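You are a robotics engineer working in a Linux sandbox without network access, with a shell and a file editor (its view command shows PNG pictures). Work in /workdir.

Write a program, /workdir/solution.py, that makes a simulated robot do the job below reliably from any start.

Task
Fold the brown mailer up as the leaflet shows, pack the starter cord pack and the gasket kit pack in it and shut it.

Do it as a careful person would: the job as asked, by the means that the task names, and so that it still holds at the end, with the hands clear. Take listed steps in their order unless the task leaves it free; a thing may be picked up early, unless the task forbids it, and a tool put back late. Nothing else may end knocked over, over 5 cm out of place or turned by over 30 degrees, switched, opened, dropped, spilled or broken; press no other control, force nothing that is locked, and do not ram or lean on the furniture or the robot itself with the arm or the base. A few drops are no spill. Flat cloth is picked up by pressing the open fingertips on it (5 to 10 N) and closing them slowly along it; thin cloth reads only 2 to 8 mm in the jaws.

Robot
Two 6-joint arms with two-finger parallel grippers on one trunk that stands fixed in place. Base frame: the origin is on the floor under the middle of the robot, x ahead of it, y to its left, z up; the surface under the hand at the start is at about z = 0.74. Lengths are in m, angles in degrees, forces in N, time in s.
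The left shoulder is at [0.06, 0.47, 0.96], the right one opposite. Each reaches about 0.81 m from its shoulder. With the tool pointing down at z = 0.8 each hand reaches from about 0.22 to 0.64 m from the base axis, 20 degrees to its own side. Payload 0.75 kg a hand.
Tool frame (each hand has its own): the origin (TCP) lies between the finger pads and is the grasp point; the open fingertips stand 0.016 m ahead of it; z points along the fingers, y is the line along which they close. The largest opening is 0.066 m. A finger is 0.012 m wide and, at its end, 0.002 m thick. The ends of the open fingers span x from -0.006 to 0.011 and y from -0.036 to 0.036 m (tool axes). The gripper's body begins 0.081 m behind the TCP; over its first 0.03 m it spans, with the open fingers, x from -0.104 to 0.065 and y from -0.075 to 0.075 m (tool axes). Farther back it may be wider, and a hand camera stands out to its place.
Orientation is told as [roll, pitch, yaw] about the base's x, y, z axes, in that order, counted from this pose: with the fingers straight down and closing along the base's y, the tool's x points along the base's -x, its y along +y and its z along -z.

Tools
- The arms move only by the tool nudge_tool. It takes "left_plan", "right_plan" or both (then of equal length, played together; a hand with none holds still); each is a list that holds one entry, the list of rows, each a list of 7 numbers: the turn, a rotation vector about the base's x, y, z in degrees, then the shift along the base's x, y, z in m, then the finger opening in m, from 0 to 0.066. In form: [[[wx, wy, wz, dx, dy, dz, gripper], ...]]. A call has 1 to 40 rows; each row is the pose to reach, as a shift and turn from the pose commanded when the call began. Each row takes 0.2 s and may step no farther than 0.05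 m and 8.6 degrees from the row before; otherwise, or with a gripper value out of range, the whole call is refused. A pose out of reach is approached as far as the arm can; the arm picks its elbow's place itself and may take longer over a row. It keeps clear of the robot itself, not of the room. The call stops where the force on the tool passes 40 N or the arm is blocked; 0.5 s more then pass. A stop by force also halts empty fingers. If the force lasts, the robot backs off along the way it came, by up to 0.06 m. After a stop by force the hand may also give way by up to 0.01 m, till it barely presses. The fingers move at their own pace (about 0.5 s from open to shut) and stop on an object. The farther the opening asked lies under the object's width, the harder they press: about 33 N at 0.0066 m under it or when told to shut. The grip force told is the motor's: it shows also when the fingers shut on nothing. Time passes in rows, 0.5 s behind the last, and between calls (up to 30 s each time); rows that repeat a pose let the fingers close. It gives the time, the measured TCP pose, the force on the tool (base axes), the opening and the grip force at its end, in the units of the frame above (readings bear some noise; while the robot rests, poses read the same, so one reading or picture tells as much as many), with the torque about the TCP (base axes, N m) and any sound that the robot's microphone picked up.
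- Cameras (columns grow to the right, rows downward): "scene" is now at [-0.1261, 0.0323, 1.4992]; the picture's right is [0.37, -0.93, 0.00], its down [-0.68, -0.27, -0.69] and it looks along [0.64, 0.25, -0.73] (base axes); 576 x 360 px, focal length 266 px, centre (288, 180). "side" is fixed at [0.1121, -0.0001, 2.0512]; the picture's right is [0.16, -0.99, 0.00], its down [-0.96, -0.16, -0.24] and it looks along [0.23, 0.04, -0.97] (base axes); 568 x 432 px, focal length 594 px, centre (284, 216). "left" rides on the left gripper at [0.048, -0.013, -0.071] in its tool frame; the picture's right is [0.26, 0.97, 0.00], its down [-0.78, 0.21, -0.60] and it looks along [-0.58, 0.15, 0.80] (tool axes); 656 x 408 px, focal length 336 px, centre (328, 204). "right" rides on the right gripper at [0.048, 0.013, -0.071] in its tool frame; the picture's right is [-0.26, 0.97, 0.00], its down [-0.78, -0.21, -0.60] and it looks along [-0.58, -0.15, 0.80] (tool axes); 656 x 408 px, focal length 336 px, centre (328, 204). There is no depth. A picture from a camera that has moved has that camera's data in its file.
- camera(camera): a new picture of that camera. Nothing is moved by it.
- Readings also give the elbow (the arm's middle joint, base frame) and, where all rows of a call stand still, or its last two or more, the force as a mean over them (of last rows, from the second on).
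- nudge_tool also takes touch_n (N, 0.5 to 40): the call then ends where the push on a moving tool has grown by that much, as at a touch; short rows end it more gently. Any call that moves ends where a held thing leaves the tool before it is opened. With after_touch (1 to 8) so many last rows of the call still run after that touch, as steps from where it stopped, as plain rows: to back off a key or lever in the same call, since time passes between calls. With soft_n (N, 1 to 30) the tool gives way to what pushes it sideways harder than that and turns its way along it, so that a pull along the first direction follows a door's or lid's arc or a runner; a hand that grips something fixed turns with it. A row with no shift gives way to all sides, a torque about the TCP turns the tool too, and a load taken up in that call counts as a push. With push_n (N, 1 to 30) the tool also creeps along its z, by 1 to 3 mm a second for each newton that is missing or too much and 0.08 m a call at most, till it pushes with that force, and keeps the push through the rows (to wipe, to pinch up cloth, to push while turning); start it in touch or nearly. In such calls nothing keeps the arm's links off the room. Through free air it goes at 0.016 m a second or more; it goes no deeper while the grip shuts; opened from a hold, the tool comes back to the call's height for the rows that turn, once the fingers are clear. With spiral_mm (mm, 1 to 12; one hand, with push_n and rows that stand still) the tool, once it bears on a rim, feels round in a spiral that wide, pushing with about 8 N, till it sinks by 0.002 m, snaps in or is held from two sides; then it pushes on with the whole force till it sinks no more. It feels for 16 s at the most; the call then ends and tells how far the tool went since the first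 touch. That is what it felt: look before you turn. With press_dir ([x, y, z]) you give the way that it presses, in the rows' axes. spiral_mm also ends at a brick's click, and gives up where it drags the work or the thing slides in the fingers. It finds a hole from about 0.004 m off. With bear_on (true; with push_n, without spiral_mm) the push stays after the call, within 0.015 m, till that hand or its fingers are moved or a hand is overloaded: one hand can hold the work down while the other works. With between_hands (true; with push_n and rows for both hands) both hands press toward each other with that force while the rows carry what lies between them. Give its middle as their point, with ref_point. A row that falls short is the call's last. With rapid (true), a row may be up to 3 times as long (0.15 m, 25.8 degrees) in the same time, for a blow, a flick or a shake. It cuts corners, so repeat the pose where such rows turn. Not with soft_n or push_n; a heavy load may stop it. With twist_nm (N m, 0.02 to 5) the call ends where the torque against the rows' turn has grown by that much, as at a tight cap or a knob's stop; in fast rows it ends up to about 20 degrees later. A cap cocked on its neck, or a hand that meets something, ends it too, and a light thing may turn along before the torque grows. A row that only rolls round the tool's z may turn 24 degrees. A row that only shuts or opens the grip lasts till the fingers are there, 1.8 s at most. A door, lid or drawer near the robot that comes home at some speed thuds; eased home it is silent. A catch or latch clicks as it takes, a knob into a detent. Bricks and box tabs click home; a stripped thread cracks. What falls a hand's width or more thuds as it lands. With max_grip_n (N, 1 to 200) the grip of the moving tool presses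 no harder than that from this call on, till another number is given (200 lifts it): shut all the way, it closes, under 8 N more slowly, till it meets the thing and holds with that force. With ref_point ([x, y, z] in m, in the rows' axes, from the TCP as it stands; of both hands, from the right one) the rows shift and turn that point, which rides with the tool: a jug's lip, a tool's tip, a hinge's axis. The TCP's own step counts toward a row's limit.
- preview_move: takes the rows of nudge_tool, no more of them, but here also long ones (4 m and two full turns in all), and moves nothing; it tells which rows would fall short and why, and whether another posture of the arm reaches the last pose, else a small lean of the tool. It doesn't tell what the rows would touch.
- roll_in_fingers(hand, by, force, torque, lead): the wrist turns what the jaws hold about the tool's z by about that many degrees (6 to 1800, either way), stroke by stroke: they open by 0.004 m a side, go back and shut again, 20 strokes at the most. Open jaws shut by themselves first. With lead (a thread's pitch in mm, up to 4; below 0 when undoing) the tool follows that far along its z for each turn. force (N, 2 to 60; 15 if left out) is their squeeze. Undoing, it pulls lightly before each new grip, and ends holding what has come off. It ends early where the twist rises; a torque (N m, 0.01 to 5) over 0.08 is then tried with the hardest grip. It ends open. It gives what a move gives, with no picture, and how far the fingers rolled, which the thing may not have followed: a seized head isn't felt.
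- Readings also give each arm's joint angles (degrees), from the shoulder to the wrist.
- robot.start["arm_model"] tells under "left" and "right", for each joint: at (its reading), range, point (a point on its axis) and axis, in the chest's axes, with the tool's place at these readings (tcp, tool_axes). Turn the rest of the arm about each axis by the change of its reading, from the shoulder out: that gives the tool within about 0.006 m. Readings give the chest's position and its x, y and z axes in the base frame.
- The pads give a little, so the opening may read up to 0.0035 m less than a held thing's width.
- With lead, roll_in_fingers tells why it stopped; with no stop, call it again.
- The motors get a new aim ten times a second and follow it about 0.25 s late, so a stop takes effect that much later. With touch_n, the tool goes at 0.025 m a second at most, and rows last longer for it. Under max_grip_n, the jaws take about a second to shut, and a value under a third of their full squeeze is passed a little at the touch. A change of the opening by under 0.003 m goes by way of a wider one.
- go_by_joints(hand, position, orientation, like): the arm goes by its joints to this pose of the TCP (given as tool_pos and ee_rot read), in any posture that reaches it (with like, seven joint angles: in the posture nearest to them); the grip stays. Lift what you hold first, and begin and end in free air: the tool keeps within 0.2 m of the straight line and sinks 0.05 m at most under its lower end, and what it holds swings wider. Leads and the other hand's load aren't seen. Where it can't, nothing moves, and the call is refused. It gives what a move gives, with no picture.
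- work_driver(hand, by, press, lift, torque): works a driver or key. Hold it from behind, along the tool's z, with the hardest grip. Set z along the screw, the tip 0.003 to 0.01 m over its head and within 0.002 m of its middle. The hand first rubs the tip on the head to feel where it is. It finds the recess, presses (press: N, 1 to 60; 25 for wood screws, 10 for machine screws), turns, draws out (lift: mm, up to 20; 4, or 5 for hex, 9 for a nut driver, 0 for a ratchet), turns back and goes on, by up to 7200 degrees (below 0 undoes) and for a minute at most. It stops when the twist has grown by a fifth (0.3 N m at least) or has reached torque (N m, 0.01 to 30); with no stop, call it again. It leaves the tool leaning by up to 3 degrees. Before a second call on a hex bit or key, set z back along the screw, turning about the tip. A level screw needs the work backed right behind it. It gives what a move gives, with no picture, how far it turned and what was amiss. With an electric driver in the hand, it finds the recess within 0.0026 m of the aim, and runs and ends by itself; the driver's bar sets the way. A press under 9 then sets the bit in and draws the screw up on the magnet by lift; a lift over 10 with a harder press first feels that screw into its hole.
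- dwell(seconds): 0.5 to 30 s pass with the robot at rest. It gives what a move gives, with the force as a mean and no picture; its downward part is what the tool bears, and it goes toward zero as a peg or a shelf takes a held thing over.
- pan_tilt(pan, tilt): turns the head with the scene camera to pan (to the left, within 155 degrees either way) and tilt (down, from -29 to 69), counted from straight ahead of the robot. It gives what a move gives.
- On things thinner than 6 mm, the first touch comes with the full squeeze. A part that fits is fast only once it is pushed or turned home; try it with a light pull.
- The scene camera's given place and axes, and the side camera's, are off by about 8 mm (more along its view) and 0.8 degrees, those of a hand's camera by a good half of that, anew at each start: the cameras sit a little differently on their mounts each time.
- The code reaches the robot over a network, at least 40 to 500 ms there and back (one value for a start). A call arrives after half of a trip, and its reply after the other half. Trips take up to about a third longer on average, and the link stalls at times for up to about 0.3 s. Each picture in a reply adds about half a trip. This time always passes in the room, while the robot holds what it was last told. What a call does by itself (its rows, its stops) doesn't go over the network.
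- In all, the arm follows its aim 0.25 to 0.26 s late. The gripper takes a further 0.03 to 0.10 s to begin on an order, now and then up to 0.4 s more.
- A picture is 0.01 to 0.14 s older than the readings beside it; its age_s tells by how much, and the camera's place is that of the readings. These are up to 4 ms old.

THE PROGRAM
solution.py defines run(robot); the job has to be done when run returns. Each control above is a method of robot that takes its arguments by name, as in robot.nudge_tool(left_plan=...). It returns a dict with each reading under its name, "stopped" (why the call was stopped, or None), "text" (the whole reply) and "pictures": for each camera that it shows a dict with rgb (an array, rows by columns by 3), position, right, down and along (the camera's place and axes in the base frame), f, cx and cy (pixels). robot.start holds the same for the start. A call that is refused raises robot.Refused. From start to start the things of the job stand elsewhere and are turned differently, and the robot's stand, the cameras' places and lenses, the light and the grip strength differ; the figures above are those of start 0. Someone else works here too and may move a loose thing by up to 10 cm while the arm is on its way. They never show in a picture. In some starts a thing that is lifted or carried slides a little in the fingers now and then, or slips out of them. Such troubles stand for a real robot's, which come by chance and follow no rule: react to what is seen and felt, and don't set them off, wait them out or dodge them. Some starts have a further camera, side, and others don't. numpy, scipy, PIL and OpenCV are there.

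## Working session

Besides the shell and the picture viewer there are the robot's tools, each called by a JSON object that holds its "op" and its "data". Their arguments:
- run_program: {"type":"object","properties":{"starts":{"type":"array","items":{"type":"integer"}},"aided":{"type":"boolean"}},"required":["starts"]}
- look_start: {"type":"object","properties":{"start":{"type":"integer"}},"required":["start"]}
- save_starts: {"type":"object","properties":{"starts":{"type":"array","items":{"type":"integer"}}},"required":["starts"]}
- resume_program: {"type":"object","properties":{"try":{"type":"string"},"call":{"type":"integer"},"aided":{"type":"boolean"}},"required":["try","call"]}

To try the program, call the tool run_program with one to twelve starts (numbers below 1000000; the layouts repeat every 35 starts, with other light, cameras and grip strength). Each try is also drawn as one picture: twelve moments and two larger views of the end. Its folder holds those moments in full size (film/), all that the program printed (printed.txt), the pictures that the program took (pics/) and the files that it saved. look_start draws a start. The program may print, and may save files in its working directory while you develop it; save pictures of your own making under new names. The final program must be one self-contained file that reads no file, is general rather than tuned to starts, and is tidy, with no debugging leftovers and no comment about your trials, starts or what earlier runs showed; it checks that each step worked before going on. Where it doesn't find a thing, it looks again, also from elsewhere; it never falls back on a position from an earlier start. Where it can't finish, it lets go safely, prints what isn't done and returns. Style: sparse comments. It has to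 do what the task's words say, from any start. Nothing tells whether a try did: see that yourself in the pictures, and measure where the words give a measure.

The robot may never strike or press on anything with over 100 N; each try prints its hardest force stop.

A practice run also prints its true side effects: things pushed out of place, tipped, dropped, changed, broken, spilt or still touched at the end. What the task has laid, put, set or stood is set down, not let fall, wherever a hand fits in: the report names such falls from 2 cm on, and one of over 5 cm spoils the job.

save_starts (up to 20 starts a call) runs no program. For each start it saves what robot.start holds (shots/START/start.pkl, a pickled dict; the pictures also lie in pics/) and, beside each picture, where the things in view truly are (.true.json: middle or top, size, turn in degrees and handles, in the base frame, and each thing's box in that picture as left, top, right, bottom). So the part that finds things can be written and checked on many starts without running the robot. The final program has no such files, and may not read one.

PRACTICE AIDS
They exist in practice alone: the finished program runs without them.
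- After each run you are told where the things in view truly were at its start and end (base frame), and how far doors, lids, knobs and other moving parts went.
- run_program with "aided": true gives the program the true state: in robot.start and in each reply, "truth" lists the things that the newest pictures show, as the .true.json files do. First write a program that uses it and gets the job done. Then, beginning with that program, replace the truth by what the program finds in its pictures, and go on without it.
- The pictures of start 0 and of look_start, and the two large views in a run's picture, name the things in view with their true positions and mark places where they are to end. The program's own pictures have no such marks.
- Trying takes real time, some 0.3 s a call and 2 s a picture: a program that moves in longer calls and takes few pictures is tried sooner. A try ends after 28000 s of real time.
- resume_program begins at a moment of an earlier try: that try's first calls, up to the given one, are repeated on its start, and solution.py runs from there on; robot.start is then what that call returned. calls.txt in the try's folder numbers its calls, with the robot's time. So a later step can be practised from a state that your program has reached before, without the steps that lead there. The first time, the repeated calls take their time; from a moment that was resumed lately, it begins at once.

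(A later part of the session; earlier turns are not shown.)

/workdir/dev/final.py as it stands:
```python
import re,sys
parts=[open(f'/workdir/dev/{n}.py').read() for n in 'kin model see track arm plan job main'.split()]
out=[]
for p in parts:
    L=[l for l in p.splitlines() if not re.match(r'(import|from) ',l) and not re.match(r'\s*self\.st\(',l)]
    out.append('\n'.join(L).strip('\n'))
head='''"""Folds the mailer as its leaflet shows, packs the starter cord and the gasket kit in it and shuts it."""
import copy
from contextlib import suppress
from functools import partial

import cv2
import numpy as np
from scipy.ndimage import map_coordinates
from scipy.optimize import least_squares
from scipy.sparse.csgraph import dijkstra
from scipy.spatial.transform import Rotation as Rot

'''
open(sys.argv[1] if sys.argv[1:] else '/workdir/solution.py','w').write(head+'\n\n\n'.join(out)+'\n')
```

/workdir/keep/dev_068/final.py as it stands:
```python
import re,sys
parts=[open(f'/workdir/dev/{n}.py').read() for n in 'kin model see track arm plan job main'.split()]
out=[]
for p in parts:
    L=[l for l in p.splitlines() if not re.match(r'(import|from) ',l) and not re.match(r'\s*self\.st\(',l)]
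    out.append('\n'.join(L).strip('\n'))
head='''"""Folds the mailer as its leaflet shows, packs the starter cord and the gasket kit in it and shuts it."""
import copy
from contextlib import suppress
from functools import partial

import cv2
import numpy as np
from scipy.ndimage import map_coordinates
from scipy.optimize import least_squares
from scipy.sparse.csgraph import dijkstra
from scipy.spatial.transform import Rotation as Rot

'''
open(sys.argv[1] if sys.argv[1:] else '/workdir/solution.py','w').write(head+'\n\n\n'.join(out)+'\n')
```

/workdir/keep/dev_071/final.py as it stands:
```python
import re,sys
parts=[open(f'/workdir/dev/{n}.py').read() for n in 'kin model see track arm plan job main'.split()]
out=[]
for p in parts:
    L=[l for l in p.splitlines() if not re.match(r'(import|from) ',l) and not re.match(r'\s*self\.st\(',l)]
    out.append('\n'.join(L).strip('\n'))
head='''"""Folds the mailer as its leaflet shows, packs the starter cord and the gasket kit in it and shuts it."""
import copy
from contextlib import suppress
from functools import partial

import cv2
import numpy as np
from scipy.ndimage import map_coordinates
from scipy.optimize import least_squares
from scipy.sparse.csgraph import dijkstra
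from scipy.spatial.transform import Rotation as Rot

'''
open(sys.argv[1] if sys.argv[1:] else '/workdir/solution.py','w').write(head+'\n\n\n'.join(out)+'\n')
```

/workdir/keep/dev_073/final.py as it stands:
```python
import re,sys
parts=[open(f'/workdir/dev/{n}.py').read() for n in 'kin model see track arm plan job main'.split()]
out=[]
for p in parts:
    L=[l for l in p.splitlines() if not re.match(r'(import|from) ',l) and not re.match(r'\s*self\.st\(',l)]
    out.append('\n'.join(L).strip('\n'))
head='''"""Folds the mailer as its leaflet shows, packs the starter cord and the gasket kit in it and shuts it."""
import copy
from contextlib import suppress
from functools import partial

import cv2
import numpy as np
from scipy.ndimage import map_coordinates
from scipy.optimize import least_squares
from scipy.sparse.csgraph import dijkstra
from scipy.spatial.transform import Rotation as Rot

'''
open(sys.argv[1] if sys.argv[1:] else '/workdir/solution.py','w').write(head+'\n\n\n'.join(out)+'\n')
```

```bash
sed -n 520,1010p /tmp/final.py
```

```text
            rows.append(np.column_stack([J * np.sqrt(clarity)[:, None], clarity * np.exp(-(off / reach) ** 2)]))
            due += w.sum()
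        A = np.vstack(rows)
        P = P @ twist(solve(A[:, :6], A[:, 6], A[:, 7] + 1e-9, np.array(spread) ** -2.0, untwist(W @ start)))
    return P, A[:, 8].sum() / due, due


def find_pack(views, s, guess, others, far):
    """The pose of a pack that lies flat within this distance of the guess, or None."""

    def fit(P):
        inside = SLABS["base"].outside(apply(inv(others["base"]), P[:3, 3])) < 0
        return fit_pack(views, s, flat(*place(P), TABLE + PACKS[s][2] / 2 + THICK * inside), others, LYING)

    P, share, due = fit(guess)
    if share < 0.7 or due < 15:
        for far, turn, step in ((far, 90, 0.012), (0.015, 20, 0.004)):
            guess = seek(views, s, {s: guess}, guess[:3, 3], far, turn, step)[0] @ guess
        P, share, due = max((P, share, due), fit(guess), key=lambda found: (found[1] - BIAS) * found[2])
    return P if (share - 0.55) * due > 4 else None


HANDS = ("left", "right")
OPEN = 0.066
STICK = np.array([0.15, 1.02, 0.48, 0.17, 0.24, 0.21])
SPRING = np.array([130, 265, 227, 35, 37, 10.4])
LIMITS = np.array([(-170, 170), (-100, 68), (20, 175), (-170, 170), (-104, 122), (-172, 172)])


class Failed(Exception):
    pass


def between(A, B, t):
    turn = Rot.from_matrix(B[:3, :3] @ A[:3, :3].T).as_rotvec()
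    return pose(A[:3, 3] + t * (B[:3, 3] - A[:3, 3]), Rot.from_rotvec(t * turn).as_matrix() @ A[:3, :3])


def apart(A, B):
    return np.linalg.norm(B[:3, 3] - A[:3, 3]), np.degrees(Rot.from_matrix(B[:3, :3] @ A[:3, :3].T).magnitude())


def shift(T, d):
    return pose(T[:3, 3] + d, T[:3, :3])


def tool(z, y):
    z = unit(z)
    y = unit(np.asarray(y, float) - np.dot(y, z) * z)
    return np.column_stack([np.cross(y, z), y, z])


def sag(q):
    """Degrees by which gravity bends the shoulder and the elbow beyond their command."""
    up, fore = np.sin(np.radians([q[1] + KINK, q[1] + q[2]]))
    return np.array([0, 0.38 + 0.95 * up + 0.35 * fore, 0.33 * fore, -0.15, 0, 0])


class Arm:
    """One arm: its calibration, and the command that the robot holds for it."""

    def __init__(self, name):
        self.name, self.sign = name, SIGN[name]
        self.errors = np.zeros(12)
        self.mount = MOUNT[name]
        self.grip, self.gap, self.flip = OPEN, OPEN, False
        self.cmd = self.aim = self.q = None
        self.unsure = False

    def stand(self, errors=None):
        e, c = self.errors if errors is None else errors, shoulder(self.name)
        R = Rot.from_rotvec(e[6:9]).as_matrix()
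        return pose(c - R @ c + e[9:12], R)

    def true(self, q, errors=None):
        e = self.errors if errors is None else errors
        return self.stand(e) @ fk(self.name, q + e[:6])[0]

    def joints_for(self, T, flip=None):
        q = ik(self.name, inv(self.stand()) @ T, self.flip if flip is None else flip)
        if q is None:
            raise Failed(f"the {self.name} hand can't reach {np.round(T[:3, 3], 2)}")
        return q - self.errors[:6]

    def reaches(self, T, flip=None):
        try:
            q = self.joints_for(T, flip)
        except Failed:
            return False
        return bool(np.all((q > LIMITS[:, 0]) & (q < LIMITS[:, 1])))

    def pressing(self, T, force):
        """The aim with which the tool, held up at T, pushes with this force."""
        q = self.joints_for(T)
        return self.true(q + np.degrees(jacobian(self.name, q)[:3].T @ force / SPRING))

    @property
    def at(self):
        return self.true(self.q)


class Rig:
    """The robot, moved and seen in true poses."""

    def __init__(self, robot):
        self.robot, self.arms = robot, {h: Arm(h) for h in HANDS}
        self.clicks, self.white, self.scene = 0, {}, None
        self.note(robot.start)
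        for h, a in self.arms.items():
            a.cmd, a.aim = self.told(h), a.at

    def told(self, h):
        return pose(self.r[h + "_tool_pos"], from_rpy(self.r[h + "_ee_rot"]))

    def note(self, reply):
        self.r = reply
        self.clicks += reply["text"].partition("heard:")[2].count("click")
        for h, a in self.arms.items():
            read = np.delete(reply[h + "_joint angles"], 2)
            a.flip, a.gap = bool(read[4] < 0), reply[h + "_finger_gap"]
            q = ik(h, self.told(h), a.flip)
            a.q = q if q is not None and np.abs(q - read).max() < 0.7 else read
        return reply

    def look(self, *cameras):
        self.wait(0.5)
        views = [View(self.robot.camera(camera=c)["pictures"][c], self.white.get(c)) for c in cameras]
        for camera, view in zip(cameras, views):
            self.white[camera], view.camera = view.white, camera
            view.postures = {h: (a.q, a.gap) for h, a in self.arms.items()}
        return [self.locate(view) for view in views]

    def locate(self, view):
        """Gives the view its camera's pose, and blanks out the robot in it."""
        if view.camera in HANDS:
            view.pose = self.arms[view.camera].true(view.postures[view.camera][0]) @ self.arms[view.camera].mount
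        elif self.scene is not None:
            view.pose = self.scene
        view.home, view.hidden[:] = view.pose, 0
        for h, (q, gap) in view.postures.items():
            for s in (1, -1):
                view.paint(view.hidden, apply(self.arms[h].true(q), (FINGER_HULL + [0, gap / 2, 0]) * [1, s, 1]))
            centres, radii = spheres(self.arms[h], q, gap, jaws=False)
            Y = apply(inv(view.pose), centres[0])
            for y, uv, r in zip(Y, view.project(Y), radii):
                if h != view.camera and y[2] > 2 * r and np.abs(uv).max() < 2000:
                    cv2.circle(view.hidden, tuple(map(int, uv)), int(1.15 * view.f * r * np.linalg.norm(y) / y[2] ** 2), 1, -1)
        if view.camera not in HANDS:
            view.paint(view.hidden, np.array([(x, y, PLATE[1]) for x in (0.05, PLATE[0]) for y in (-0.7, 0.7)]))
        view.hidden = cv2.dilate(view.hidden, np.ones((7, 7) if view.camera in HANDS else (3, 3), np.uint8))
        return view

    def head(self, pan, tilt):
        self.note(self.robot.pan_tilt(pan=pan, tilt=tilt))
        self.scene = None

    def wait(self, seconds):
        self.note(self.robot.dwell(seconds=seconds))

    def command(self, h, C, flip=None):
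        like = np.insert(ik(h, C, self.arms[h].flip if flip is None else flip), 2, 0.0)
        try:
            self.note(self.robot.go_by_joints(hand=h, position=C[:3, 3].tolist(), orientation=to_rpy(C[:3, :3]).tolist(), like=like.tolist()))
        except self.robot.Refused:
            return False
        self.arms[h].cmd, self.arms[h].unsure = C, False
        return True

    def jump(self, h, q, splits=2):
        """Goes to a posture by the joints, in halves where the whole way is refused."""
        if self.command(h, fk(h, q - sag(q))[0], q[4] < 0):
            self.arms[h].aim = self.arms[h].true(q)
        elif splits:
            self.jump(h, (self.arms[h].q + q) / 2, splits - 1)
            self.jump(h, q, splits - 1)
        else:
            raise Failed(f"the {h} arm found no way")

    def commands(self, h, poses):
        """The poses to command so that the true tool follows the given ones in spite of friction and sag."""
        a, out = self.arms[h], []
        last, way = a.q, np.zeros(6)
        for T in poses:
            q = a.joints_for(T)
            way = np.clip(way + (q - last) / 0.06, -1, 1)
            last = q
            out.append(fk(h, q + way * STICK - sag(q))[0])
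        return out

    def move(self, step=0.03, turn=7.0, hold=0, grip=None, by_joints=False, **options):
        """Takes the true tools through the poses given as left= and right=, with one opening for each or for all."""
        ways = {h: options.pop(h) for h in HANDS if h in options}
        ways = {h: [w] if isinstance(w, np.ndarray) else list(w) for h, w in ways.items()}
        for h in ways:
            if self.arms[h].unsure:
                self.command(h, self.arms[h].cmd)
        count = len(next(iter(ways.values())))
        poses, gaps = {h: [self.arms[h].aim] for h in ways}, {h: [self.arms[h].grip] for h in ways}
        for k in range(count):
            ends = {h: (poses[h][-1], w[k]) for h, w in ways.items()}
            n = max(max(d / step, t / turn) for d, t in (apart(*e) for e in ends.values()))
            if by_joints:
                n = max(n, *(np.abs(self.arms[h].joints_for(A) - self.arms[h].joints_for(B)).max() / turn for h, (A, B) in ends.items()))
            n = max(1, int(np.ceil(n - 1e-6)))
            for h, (A, B) in ends.items():
                a, parts = self.arms[h], (np.arange(n) + 1) / n
                if by_joints:
                    qa, qb = a.joints_for(A), a.joints_for(B)
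                    poses[h] += [a.true(qa + (qb - qa) * t) for t in parts]
                else:
                    poses[h] += [between(A, B, t) for t in parts]
                g = (grip or {}).get(h, a.grip)
                gaps[h] += [g] * n if np.isscalar(g) else list(gaps[h][-1] + (g[k] - gaps[h][-1]) * parts)
        for g in gaps.values():
            for i in range(1, len(g) - 1):
                if min(abs(g[i] - g[i - 1]), abs(g[-1] - g[i]) or 1) < 0.0033:
                    g[i] = g[i - 1]
        poses, gaps = ({h: p[1:] + p[-1:] * hold for h, p in d.items()} for d in (poses, gaps))
        wanted = {h: [self.arms[h].cmd] + self.commands(h, p) for h, p in poses.items()}
        rows = []
        for i in range(len(next(iter(poses.values())))):
            n = int(max(max(d / 0.049, t / 8.4) for d, t in (apart(c[i], c[i + 1]) for c in wanted.values()))) + 1
            rows += [{h: (between(c[i], c[i + 1], (k + 1) / n), poses[h][i], gaps[h][i]) for h, c in wanted.items()} for k in range(n)]
        for i in range(0, len(rows), 40):
            if stopped := self.send(rows[i:i + 40], options):
                return stopped

    def send(self, rows, options):
        plans = {}
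        for h in rows[0]:
            C = self.arms[h].cmd
            plans[h + "_plan"] = [[[*np.degrees(Rot.from_matrix(T[:3, :3] @ C[:3, :3].T).as_rotvec()).tolist(),
                                    *(T[:3, 3] - C[:3, 3]).tolist(), float(np.clip(g, 0, OPEN))] for T, _, g in (r[h] for r in rows)]]
        reply = self.note(self.robot.nudge_tool(**plans, **options))
        stopped = reply["stopped"] or next((line for line in reply["text"].splitlines() if "out of reach" in line), None)
        for h, a in self.arms.items():
            if h in rows[0]:
                a.cmd, a.aim, a.grip = (fk(h, a.q - sag(a.q))[0], a.at, rows[-1][h][2]) if stopped else rows[-1][h]
        if stopped:
            for h, a in self.arms.items():
                a.unsure = not self.command(h, a.cmd)
        return stopped


def calibrate(arms, sights, blank):
    """Fits each arm's joint offsets and stand, and the blank's place, to sights of (hand, joints, M, information)."""
    spread = np.r_[3, 2, 3, 8, 3, 5, [0.006] * 3, [0.005] * 3]
    slack = np.diag([0.0012] * 3 + [0.0004] * 3) ** 2
    roots = [np.linalg.cholesky(np.linalg.inv(np.linalg.inv(info + 1e-3 * np.eye(6)) + slack)).T for _, _, _, info in sights]

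    def misses(x):
        B = flat(*x[24:])
        return [L @ untwist(M @ inv(B) @ arms[h].true(q, x[12 * HANDS.index(h):][:12]) @ arms[h].mount) for (h, q, M, _), L in zip(sights, roots)]

    def cost(x):
        return np.concatenate([m / (1 + m @ m / 40) ** 0.25 for m in misses(x)] + [x[:24] / np.tile(spread, 2), (x[24:] - blank) / [0.05, 0.05, 10]])

    x = least_squares(cost, np.r_[arms["left"].errors, arms["right"].errors, blank], x_scale=np.r_[spread, spread, 0.01, 0.01, 2]).x
    for i, h in enumerate(HANDS):
        arms[h].errors = x[12 * i:12 * i + 12]
    return x[24:], np.array([np.linalg.norm(m) for m in misses(x)])


REST = np.array([24, -7, 103, 12, 80, -72.0])
BODY = np.array([(x, y, -90, 22) for x in (-9, 9) for y in range(-60, 61, 20)] + [(-82, 0, -105, 29), (-50, 0, -115, 24), (44, 0, -82, 26)]
                + [(0, 0, z, 35) for z in (-130, -165, -200, -230)]) / 1000
JAW = np.array([(3, 1, 11, 5), (3, 3, 2, 8), (3, 6, -12, 13), (3, 11, -32, 20), (3, 13, -54, 26)]) / 1000


def spheres(arm, Q, gap, jaws=True):
    """Centres (postures x spheres x 3) and radii of the spheres that cover a hand and its forearm."""
    s, Q = -arm.sign, np.atleast_2d(Q) + arm.errors[:6]
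    fore = Rot.from_euler("ZY", np.column_stack([s * Q[:, 0], Q[:, 1] + Q[:, 2]]), degrees=True)
    R = (fore * Rot.from_euler("ZYZ", Q[:, 3:] * [s, 1, s], degrees=True)).as_matrix()
    elbow = shoulder(arm.name) + Rot.from_euler("ZY", Q[:, :2] * [s, 1], degrees=True).apply([0.06, 0, 0.3])
    line = elbow[:, None] + np.linspace(0, FORE, 8)[:, None] * fore.apply([0, 0, 1])[:, None]
    jaw = JAW + [0, gap / 2, 0, 0]
    hand = np.vstack([BODY, jaw, jaw * [1, -1, 1, 1]]) if jaws else BODY
    centres = line[:, -1:] + np.einsum("nij,kj->nki", R, hand[:, :3] + [0, 0, HAND])
    return apply(arm.stand(), np.hstack([centres, line])), np.r_[hand[:, 3], [0.035] * 8]


class Room:
    """What a flying hand must keep clear of: the furniture, the mailer, the packs and the other arm."""

    def __init__(self, frames, balls):
        self.frames, self.balls = {k: inv(F) for k, F in frames.items()}, balls

    def clearance(self, C, r):
        x, z = C[..., 0], C[..., 2]
        d = [z - TABLE, np.hypot(np.maximum(x - PLATE[0], 0), np.maximum(z - PLATE[1], 0)), 0.63 + 0.15 * (z - TABLE) - x]
        d.append((np.linalg.norm(C[..., None, :] - self.balls[:, :3], axis=-1) - self.balls[:, 3]).min(-1))
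        for k, M in self.frames.items():
            Y = apply(M, C)
            d.append(np.hypot(np.maximum(SLABS[k].outside(Y), 0), Y[..., 2]) - THICK / 2)
        return (np.min(d, 0) - r).min(-1)

    def route(self, arm, goal, gap, load=None):
        """Postures on a short way to the goal posture, with room to spare."""

        def free(Q):
            C, r = spheres(arm, Q, gap)
            if load:
                C, r = np.hstack([C, (C[:, len(BODY), None] + C[:, len(BODY) + len(JAW), None]) / 2]), np.r_[r, load]
            return self.clearance(C, r)

        ends = [arm.joints_for(arm.aim), goal]
        tight = free(ends)

        def cost(a, b):
            Q = np.linspace(a, b, int(np.abs((b - a) * [1, 1, 1, 0.6, 0.6, 0.3]).max() / 1.5) + 2)
            need = np.min([t - 0.001 + 0.0012 * np.abs(Q - e).max(1) for t, e in zip(tight, ends)] + [np.full(len(Q), 0.022)], 0)
            return 5 + np.abs(b - a).max() + 4e4 * np.maximum(need - free(Q), 0).max()

        if cost(*ends) < 5.1 + np.abs(ends[0] - ends[1]).max():
            return [goal]
        nodes = ends + [np.r_[REST[:5], q[5]] for q in ends] + [np.r_[REST[:3] + [-5, -10, 10], q[3:]] for q in ends]
        for q in ends:
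            T = arm.true(q)
            for back, up, out in ((0.05, 0, 0), (0, 0.05, 0), (0.1, 0, 0), (0, 0.11, 0), (0, 0.04, 0.08), (0, 0.1, 0.12), (0.05, 0.05, 0.16)):
                via = shift(T, -back * T[:3, 2] + [0, out * arm.sign, up])
                if arm.reaches(via, q[4] < 0):
                    nodes.append(arm.joints_for(via, q[4] < 0))
        costs = np.array([[cost(a, b) if i < k else 0 for k, b in enumerate(nodes)] for i, a in enumerate(nodes)])
        before = dijkstra(costs, directed=False, indices=1, return_predecessors=True)[1]
        way = [before[0]]
        while way[-1] != 1:
            way.append(before[way[-1]])
        return [nodes[i] for i in way]


NAME = {1: "left", -1: "right"}
SIDE = {1: "L", -1: "R"}
FLAP = {s: tuple(k + SIDE[s] for k in ("outer", "top", "inner")) for s in SIDE}
WALL = {1: "back", -1: "front"}
HOME = np.array([0.395, 0.0, 0.0])
# heading, tilt and roll of the hand, the camera's distance and the wrist's branch, for the calibration pictures
SIGHTS = [(-25, 20, -40, 0.26, 0), (0, 25, 80, 0.27, 0), (105, 30, 110, 0.3, 0), (55, 10, -30, 0.24, 0), (-5, 70, -130, 0.3, 0),
          (75, 50, -160, 0.3, 1), (-35, 55, -90, 0.26, 1), (-20, 70, -170, 0.3, 1)]
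LOOKOUTS = REST + np.array([[0] * 6, [-18, 0, 0, 0, 0, 0], [0, -14, 4, 0, 12, 0]])
OWN_SIDE = np.array([18, -20, 100, 0, 112, 18.0])
GRASP = pose([0, 0, 0], rot("y", 10) @ DOWN) @ pose([-0.003, 0, -0.0145], np.eye(3))
SPOT = {s: flat(0.0065 - 0.0015 * s, 0.031 * s, 180, size[2] / 2 + 0.002) for s, size in PACKS.items()}


def cos(a):
    return np.cos(np.radians(a))


def sin(a):
    return np.sin(np.radians(a))


def leaning(way, tilt, camera):
    """Fingers tilted along this way and closing in that plane, with the hand's camera to the given side."""
    d = unit([way[0], way[1], 0])
    R = tool(d * sin(tilt) - UP * cos(tilt), -d * cos(tilt) - UP * sin(tilt))
    return R if R[:, 0] @ camera > 0 else R @ rot("z", 180)


def tip_at(p, R, gap=0.0, finger=0):
    return pose(np.asarray(p) - R @ [0.0033, finger * (gap / 2 + 0.001), 0.0156], R)


def back_off(T, d):
    return shift(T, -d * T[:3, 2])


def ear_of(e, s):
    return WALL[e][0] + "ear" + SIDE[s]


class Bench:
    """What is known of the mailer and the packs, and the hands' moves among them."""

    def __init__(self, rig):
        self.rig, self.arms = rig, {s: rig.arms[h] for s, h in NAME.items()}
        self.B, self.angles, self.views = None, dict.fromkeys(HINGES, 0.0), []
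        self.packs, self.holding, self.carried, self.laid = {}, {}, None, set()

    def point(self, x, y, z):
        return apply(self.B, np.array([x, y, z - 1.5]) / 1000)

    def way(self, x, y):
        return self.B[:3, :3] @ unit([x, y, 0])

    def on(self, panel, x, y, z=0, **angles):
        return apply(self.B @ fold({**self.angles, **angles})[panel], np.array([x, y, z]) / 1000)

    def tip(self, s, finger=0):
        return apply(self.arms[s].at, [0.0033, finger * (self.arms[s].gap / 2 + 0.001), 0.0156])

    def near(self, goal, far, turn):
        off = place(self.B) - goal
        return np.hypot(*off[:2]) < far and abs(off[2]) < turn

    def go(self, s, poses, grip=None, **options):
        if self.rig.move(**{NAME[s]: poses}, grip=None if grip is None else {NAME[s]: grip}, **options):
            raise Failed(f"the {NAME[s]} hand was stopped")

    def both(self, poses, grip=None, **options):
        if self.rig.move(**{h: poses(s) for s, h in NAME.items()}, grip=None if grip is None else dict.fromkeys(HANDS, grip), **options):
            raise Failed("the hands were stopped")

    def room(self, s, without):
        """The obstacles for a hand, without the given pack."""
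        centres, radii = spheres(self.arms[-s], self.arms[-s].q, self.arms[-s].grip)
        packs = [[*apply(P, [x, 0, -0.015]), 0.034] for k, P in self.packs.items() if k != without for x in (-0.025, 0.025)]
        return Room({} if self.B is None else placed(self.B, self.angles), np.vstack([np.column_stack([centres[0], radii]), *packs]))

    def fly(self, s, T, grip=None, load=None, flip=False):
        """Takes a hand through free air to a pose or a posture."""
        arm, room = self.arms[s], self.room(s, self.carried)
        self.let_go(s)
        if T.ndim == 2 and not arm.reaches(T, flip):
            raise Failed(f"the {arm.name} hand can't reach {np.round(T[:3, 3], 2)}")
        way = room.route(arm, arm.joints_for(T, flip) if T.ndim == 2 else T, max(arm.grip, grip or 0), load)
        if min(q[4] * np.sign(arm.q[4]) for q in way + [arm.q]) < 15:
            for q in way:
                self.rig.jump(arm.name, q)
            way = way[-1:]
        self.go(s, [arm.true(q) for q in way], grip, by_joints=True, step=0.045, turn=8)

    def observe(self, *creases, thorough=False):
        """Measures the mailer anew; the given creases may have gone anywhere."""
        scene, *views = self.rig.look("scene", *(h for s, h in NAME.items() if s not in self.holding))
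        fit = follow(views + [scene] * (self.rig.scene is not None), self.B, self.angles, creases, thorough)
        if fit.share < 0.53:
            raise Failed("the mailer doesn't look as expected")
        self.B, self.angles, self.views = fit.B, fit.angles, fit.views
        if self.rig.scene is None and register(scene, placed(self.B, self.angles), 4) is not None:
            self.rig.scene = scene.pose
            self.views.append(self.rig.locate(scene))

    def spot(self, s, anywhere=False):
        """Measures a pack anew in the newest views; tells whether it was seen."""
        guess, far = (flat(0.42, 0.25 * s, 0, TABLE + 0.01), 0.32) if anywhere else (self.packs[s], 0.13)
        P = find_pack(self.views, s, guess, placed(self.B, self.angles), far)
        if P is not None:
            self.packs[s] = P
        return P is not None

    def search(self, s):
        for posture in (REST, OWN_SIDE, *LOOKOUTS[1:]):
            with suppress(Failed):
                self.rest(-s)
                self.rest(s, posture=posture)
                self.observe()
                if s in self.packs and self.spot(s) or self.spot(s, anywhere=True):
                    return
        raise Failed("a pack is nowhere in sight")

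    def confirm(self):
        """Makes sure, just before a touch, that the mailer is still where it was."""
        before = place(self.B)
        self.observe()
        if not self.near(before, 0.008, 3):
            raise Failed("the mailer has been moved")

    def review(self, *creases, thorough=False):
        """Looks at the mailer with the free hands out of the way, then if need be with both, then from elsewhere."""
        for again, posture in enumerate((REST, *LOOKOUTS)):
            try:
                self.rest(*(s for s in NAME if again or s not in self.holding), posture=posture)
                return self.observe(*creases, thorough=thorough or again > 0)
            except Failed:
                continue
        raise Failed("the mailer can't be made out")

    def let_go(self, s):
        if s in self.holding:
            T = self.holding.pop(s)
            self.go(s, [shift(T, 0.006 * UP), back_off(T, 0.09)], step=0.02)

    def rest(self, *sides, posture=REST):
        for s in sides:
            if np.abs(self.arms[s].q - posture).max() > 4 or self.arms[s].grip < OPEN:
                self.fly(s, posture)
                self.go(s, self.arms[s].aim, OPEN)

    def hold(self, s, p, R):
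        """Pins the mailer to the table with the shut fingers."""
        T = tip_at(p, R)
        self.fly(s, shift(T, 0.04 * UP), 0)
        self.confirm()
        self.go(s, shift(T, 0.01 * UP), step=0.015)
        self.go(s, [T, self.arms[s].pressing(T, -14 * UP)], step=0.005, hold=1)
        self.holding[s] = T

    def eased(self, s, p, R):
        """R, rolled as far as the wrist needs with the hand's camera toward the lid."""
```

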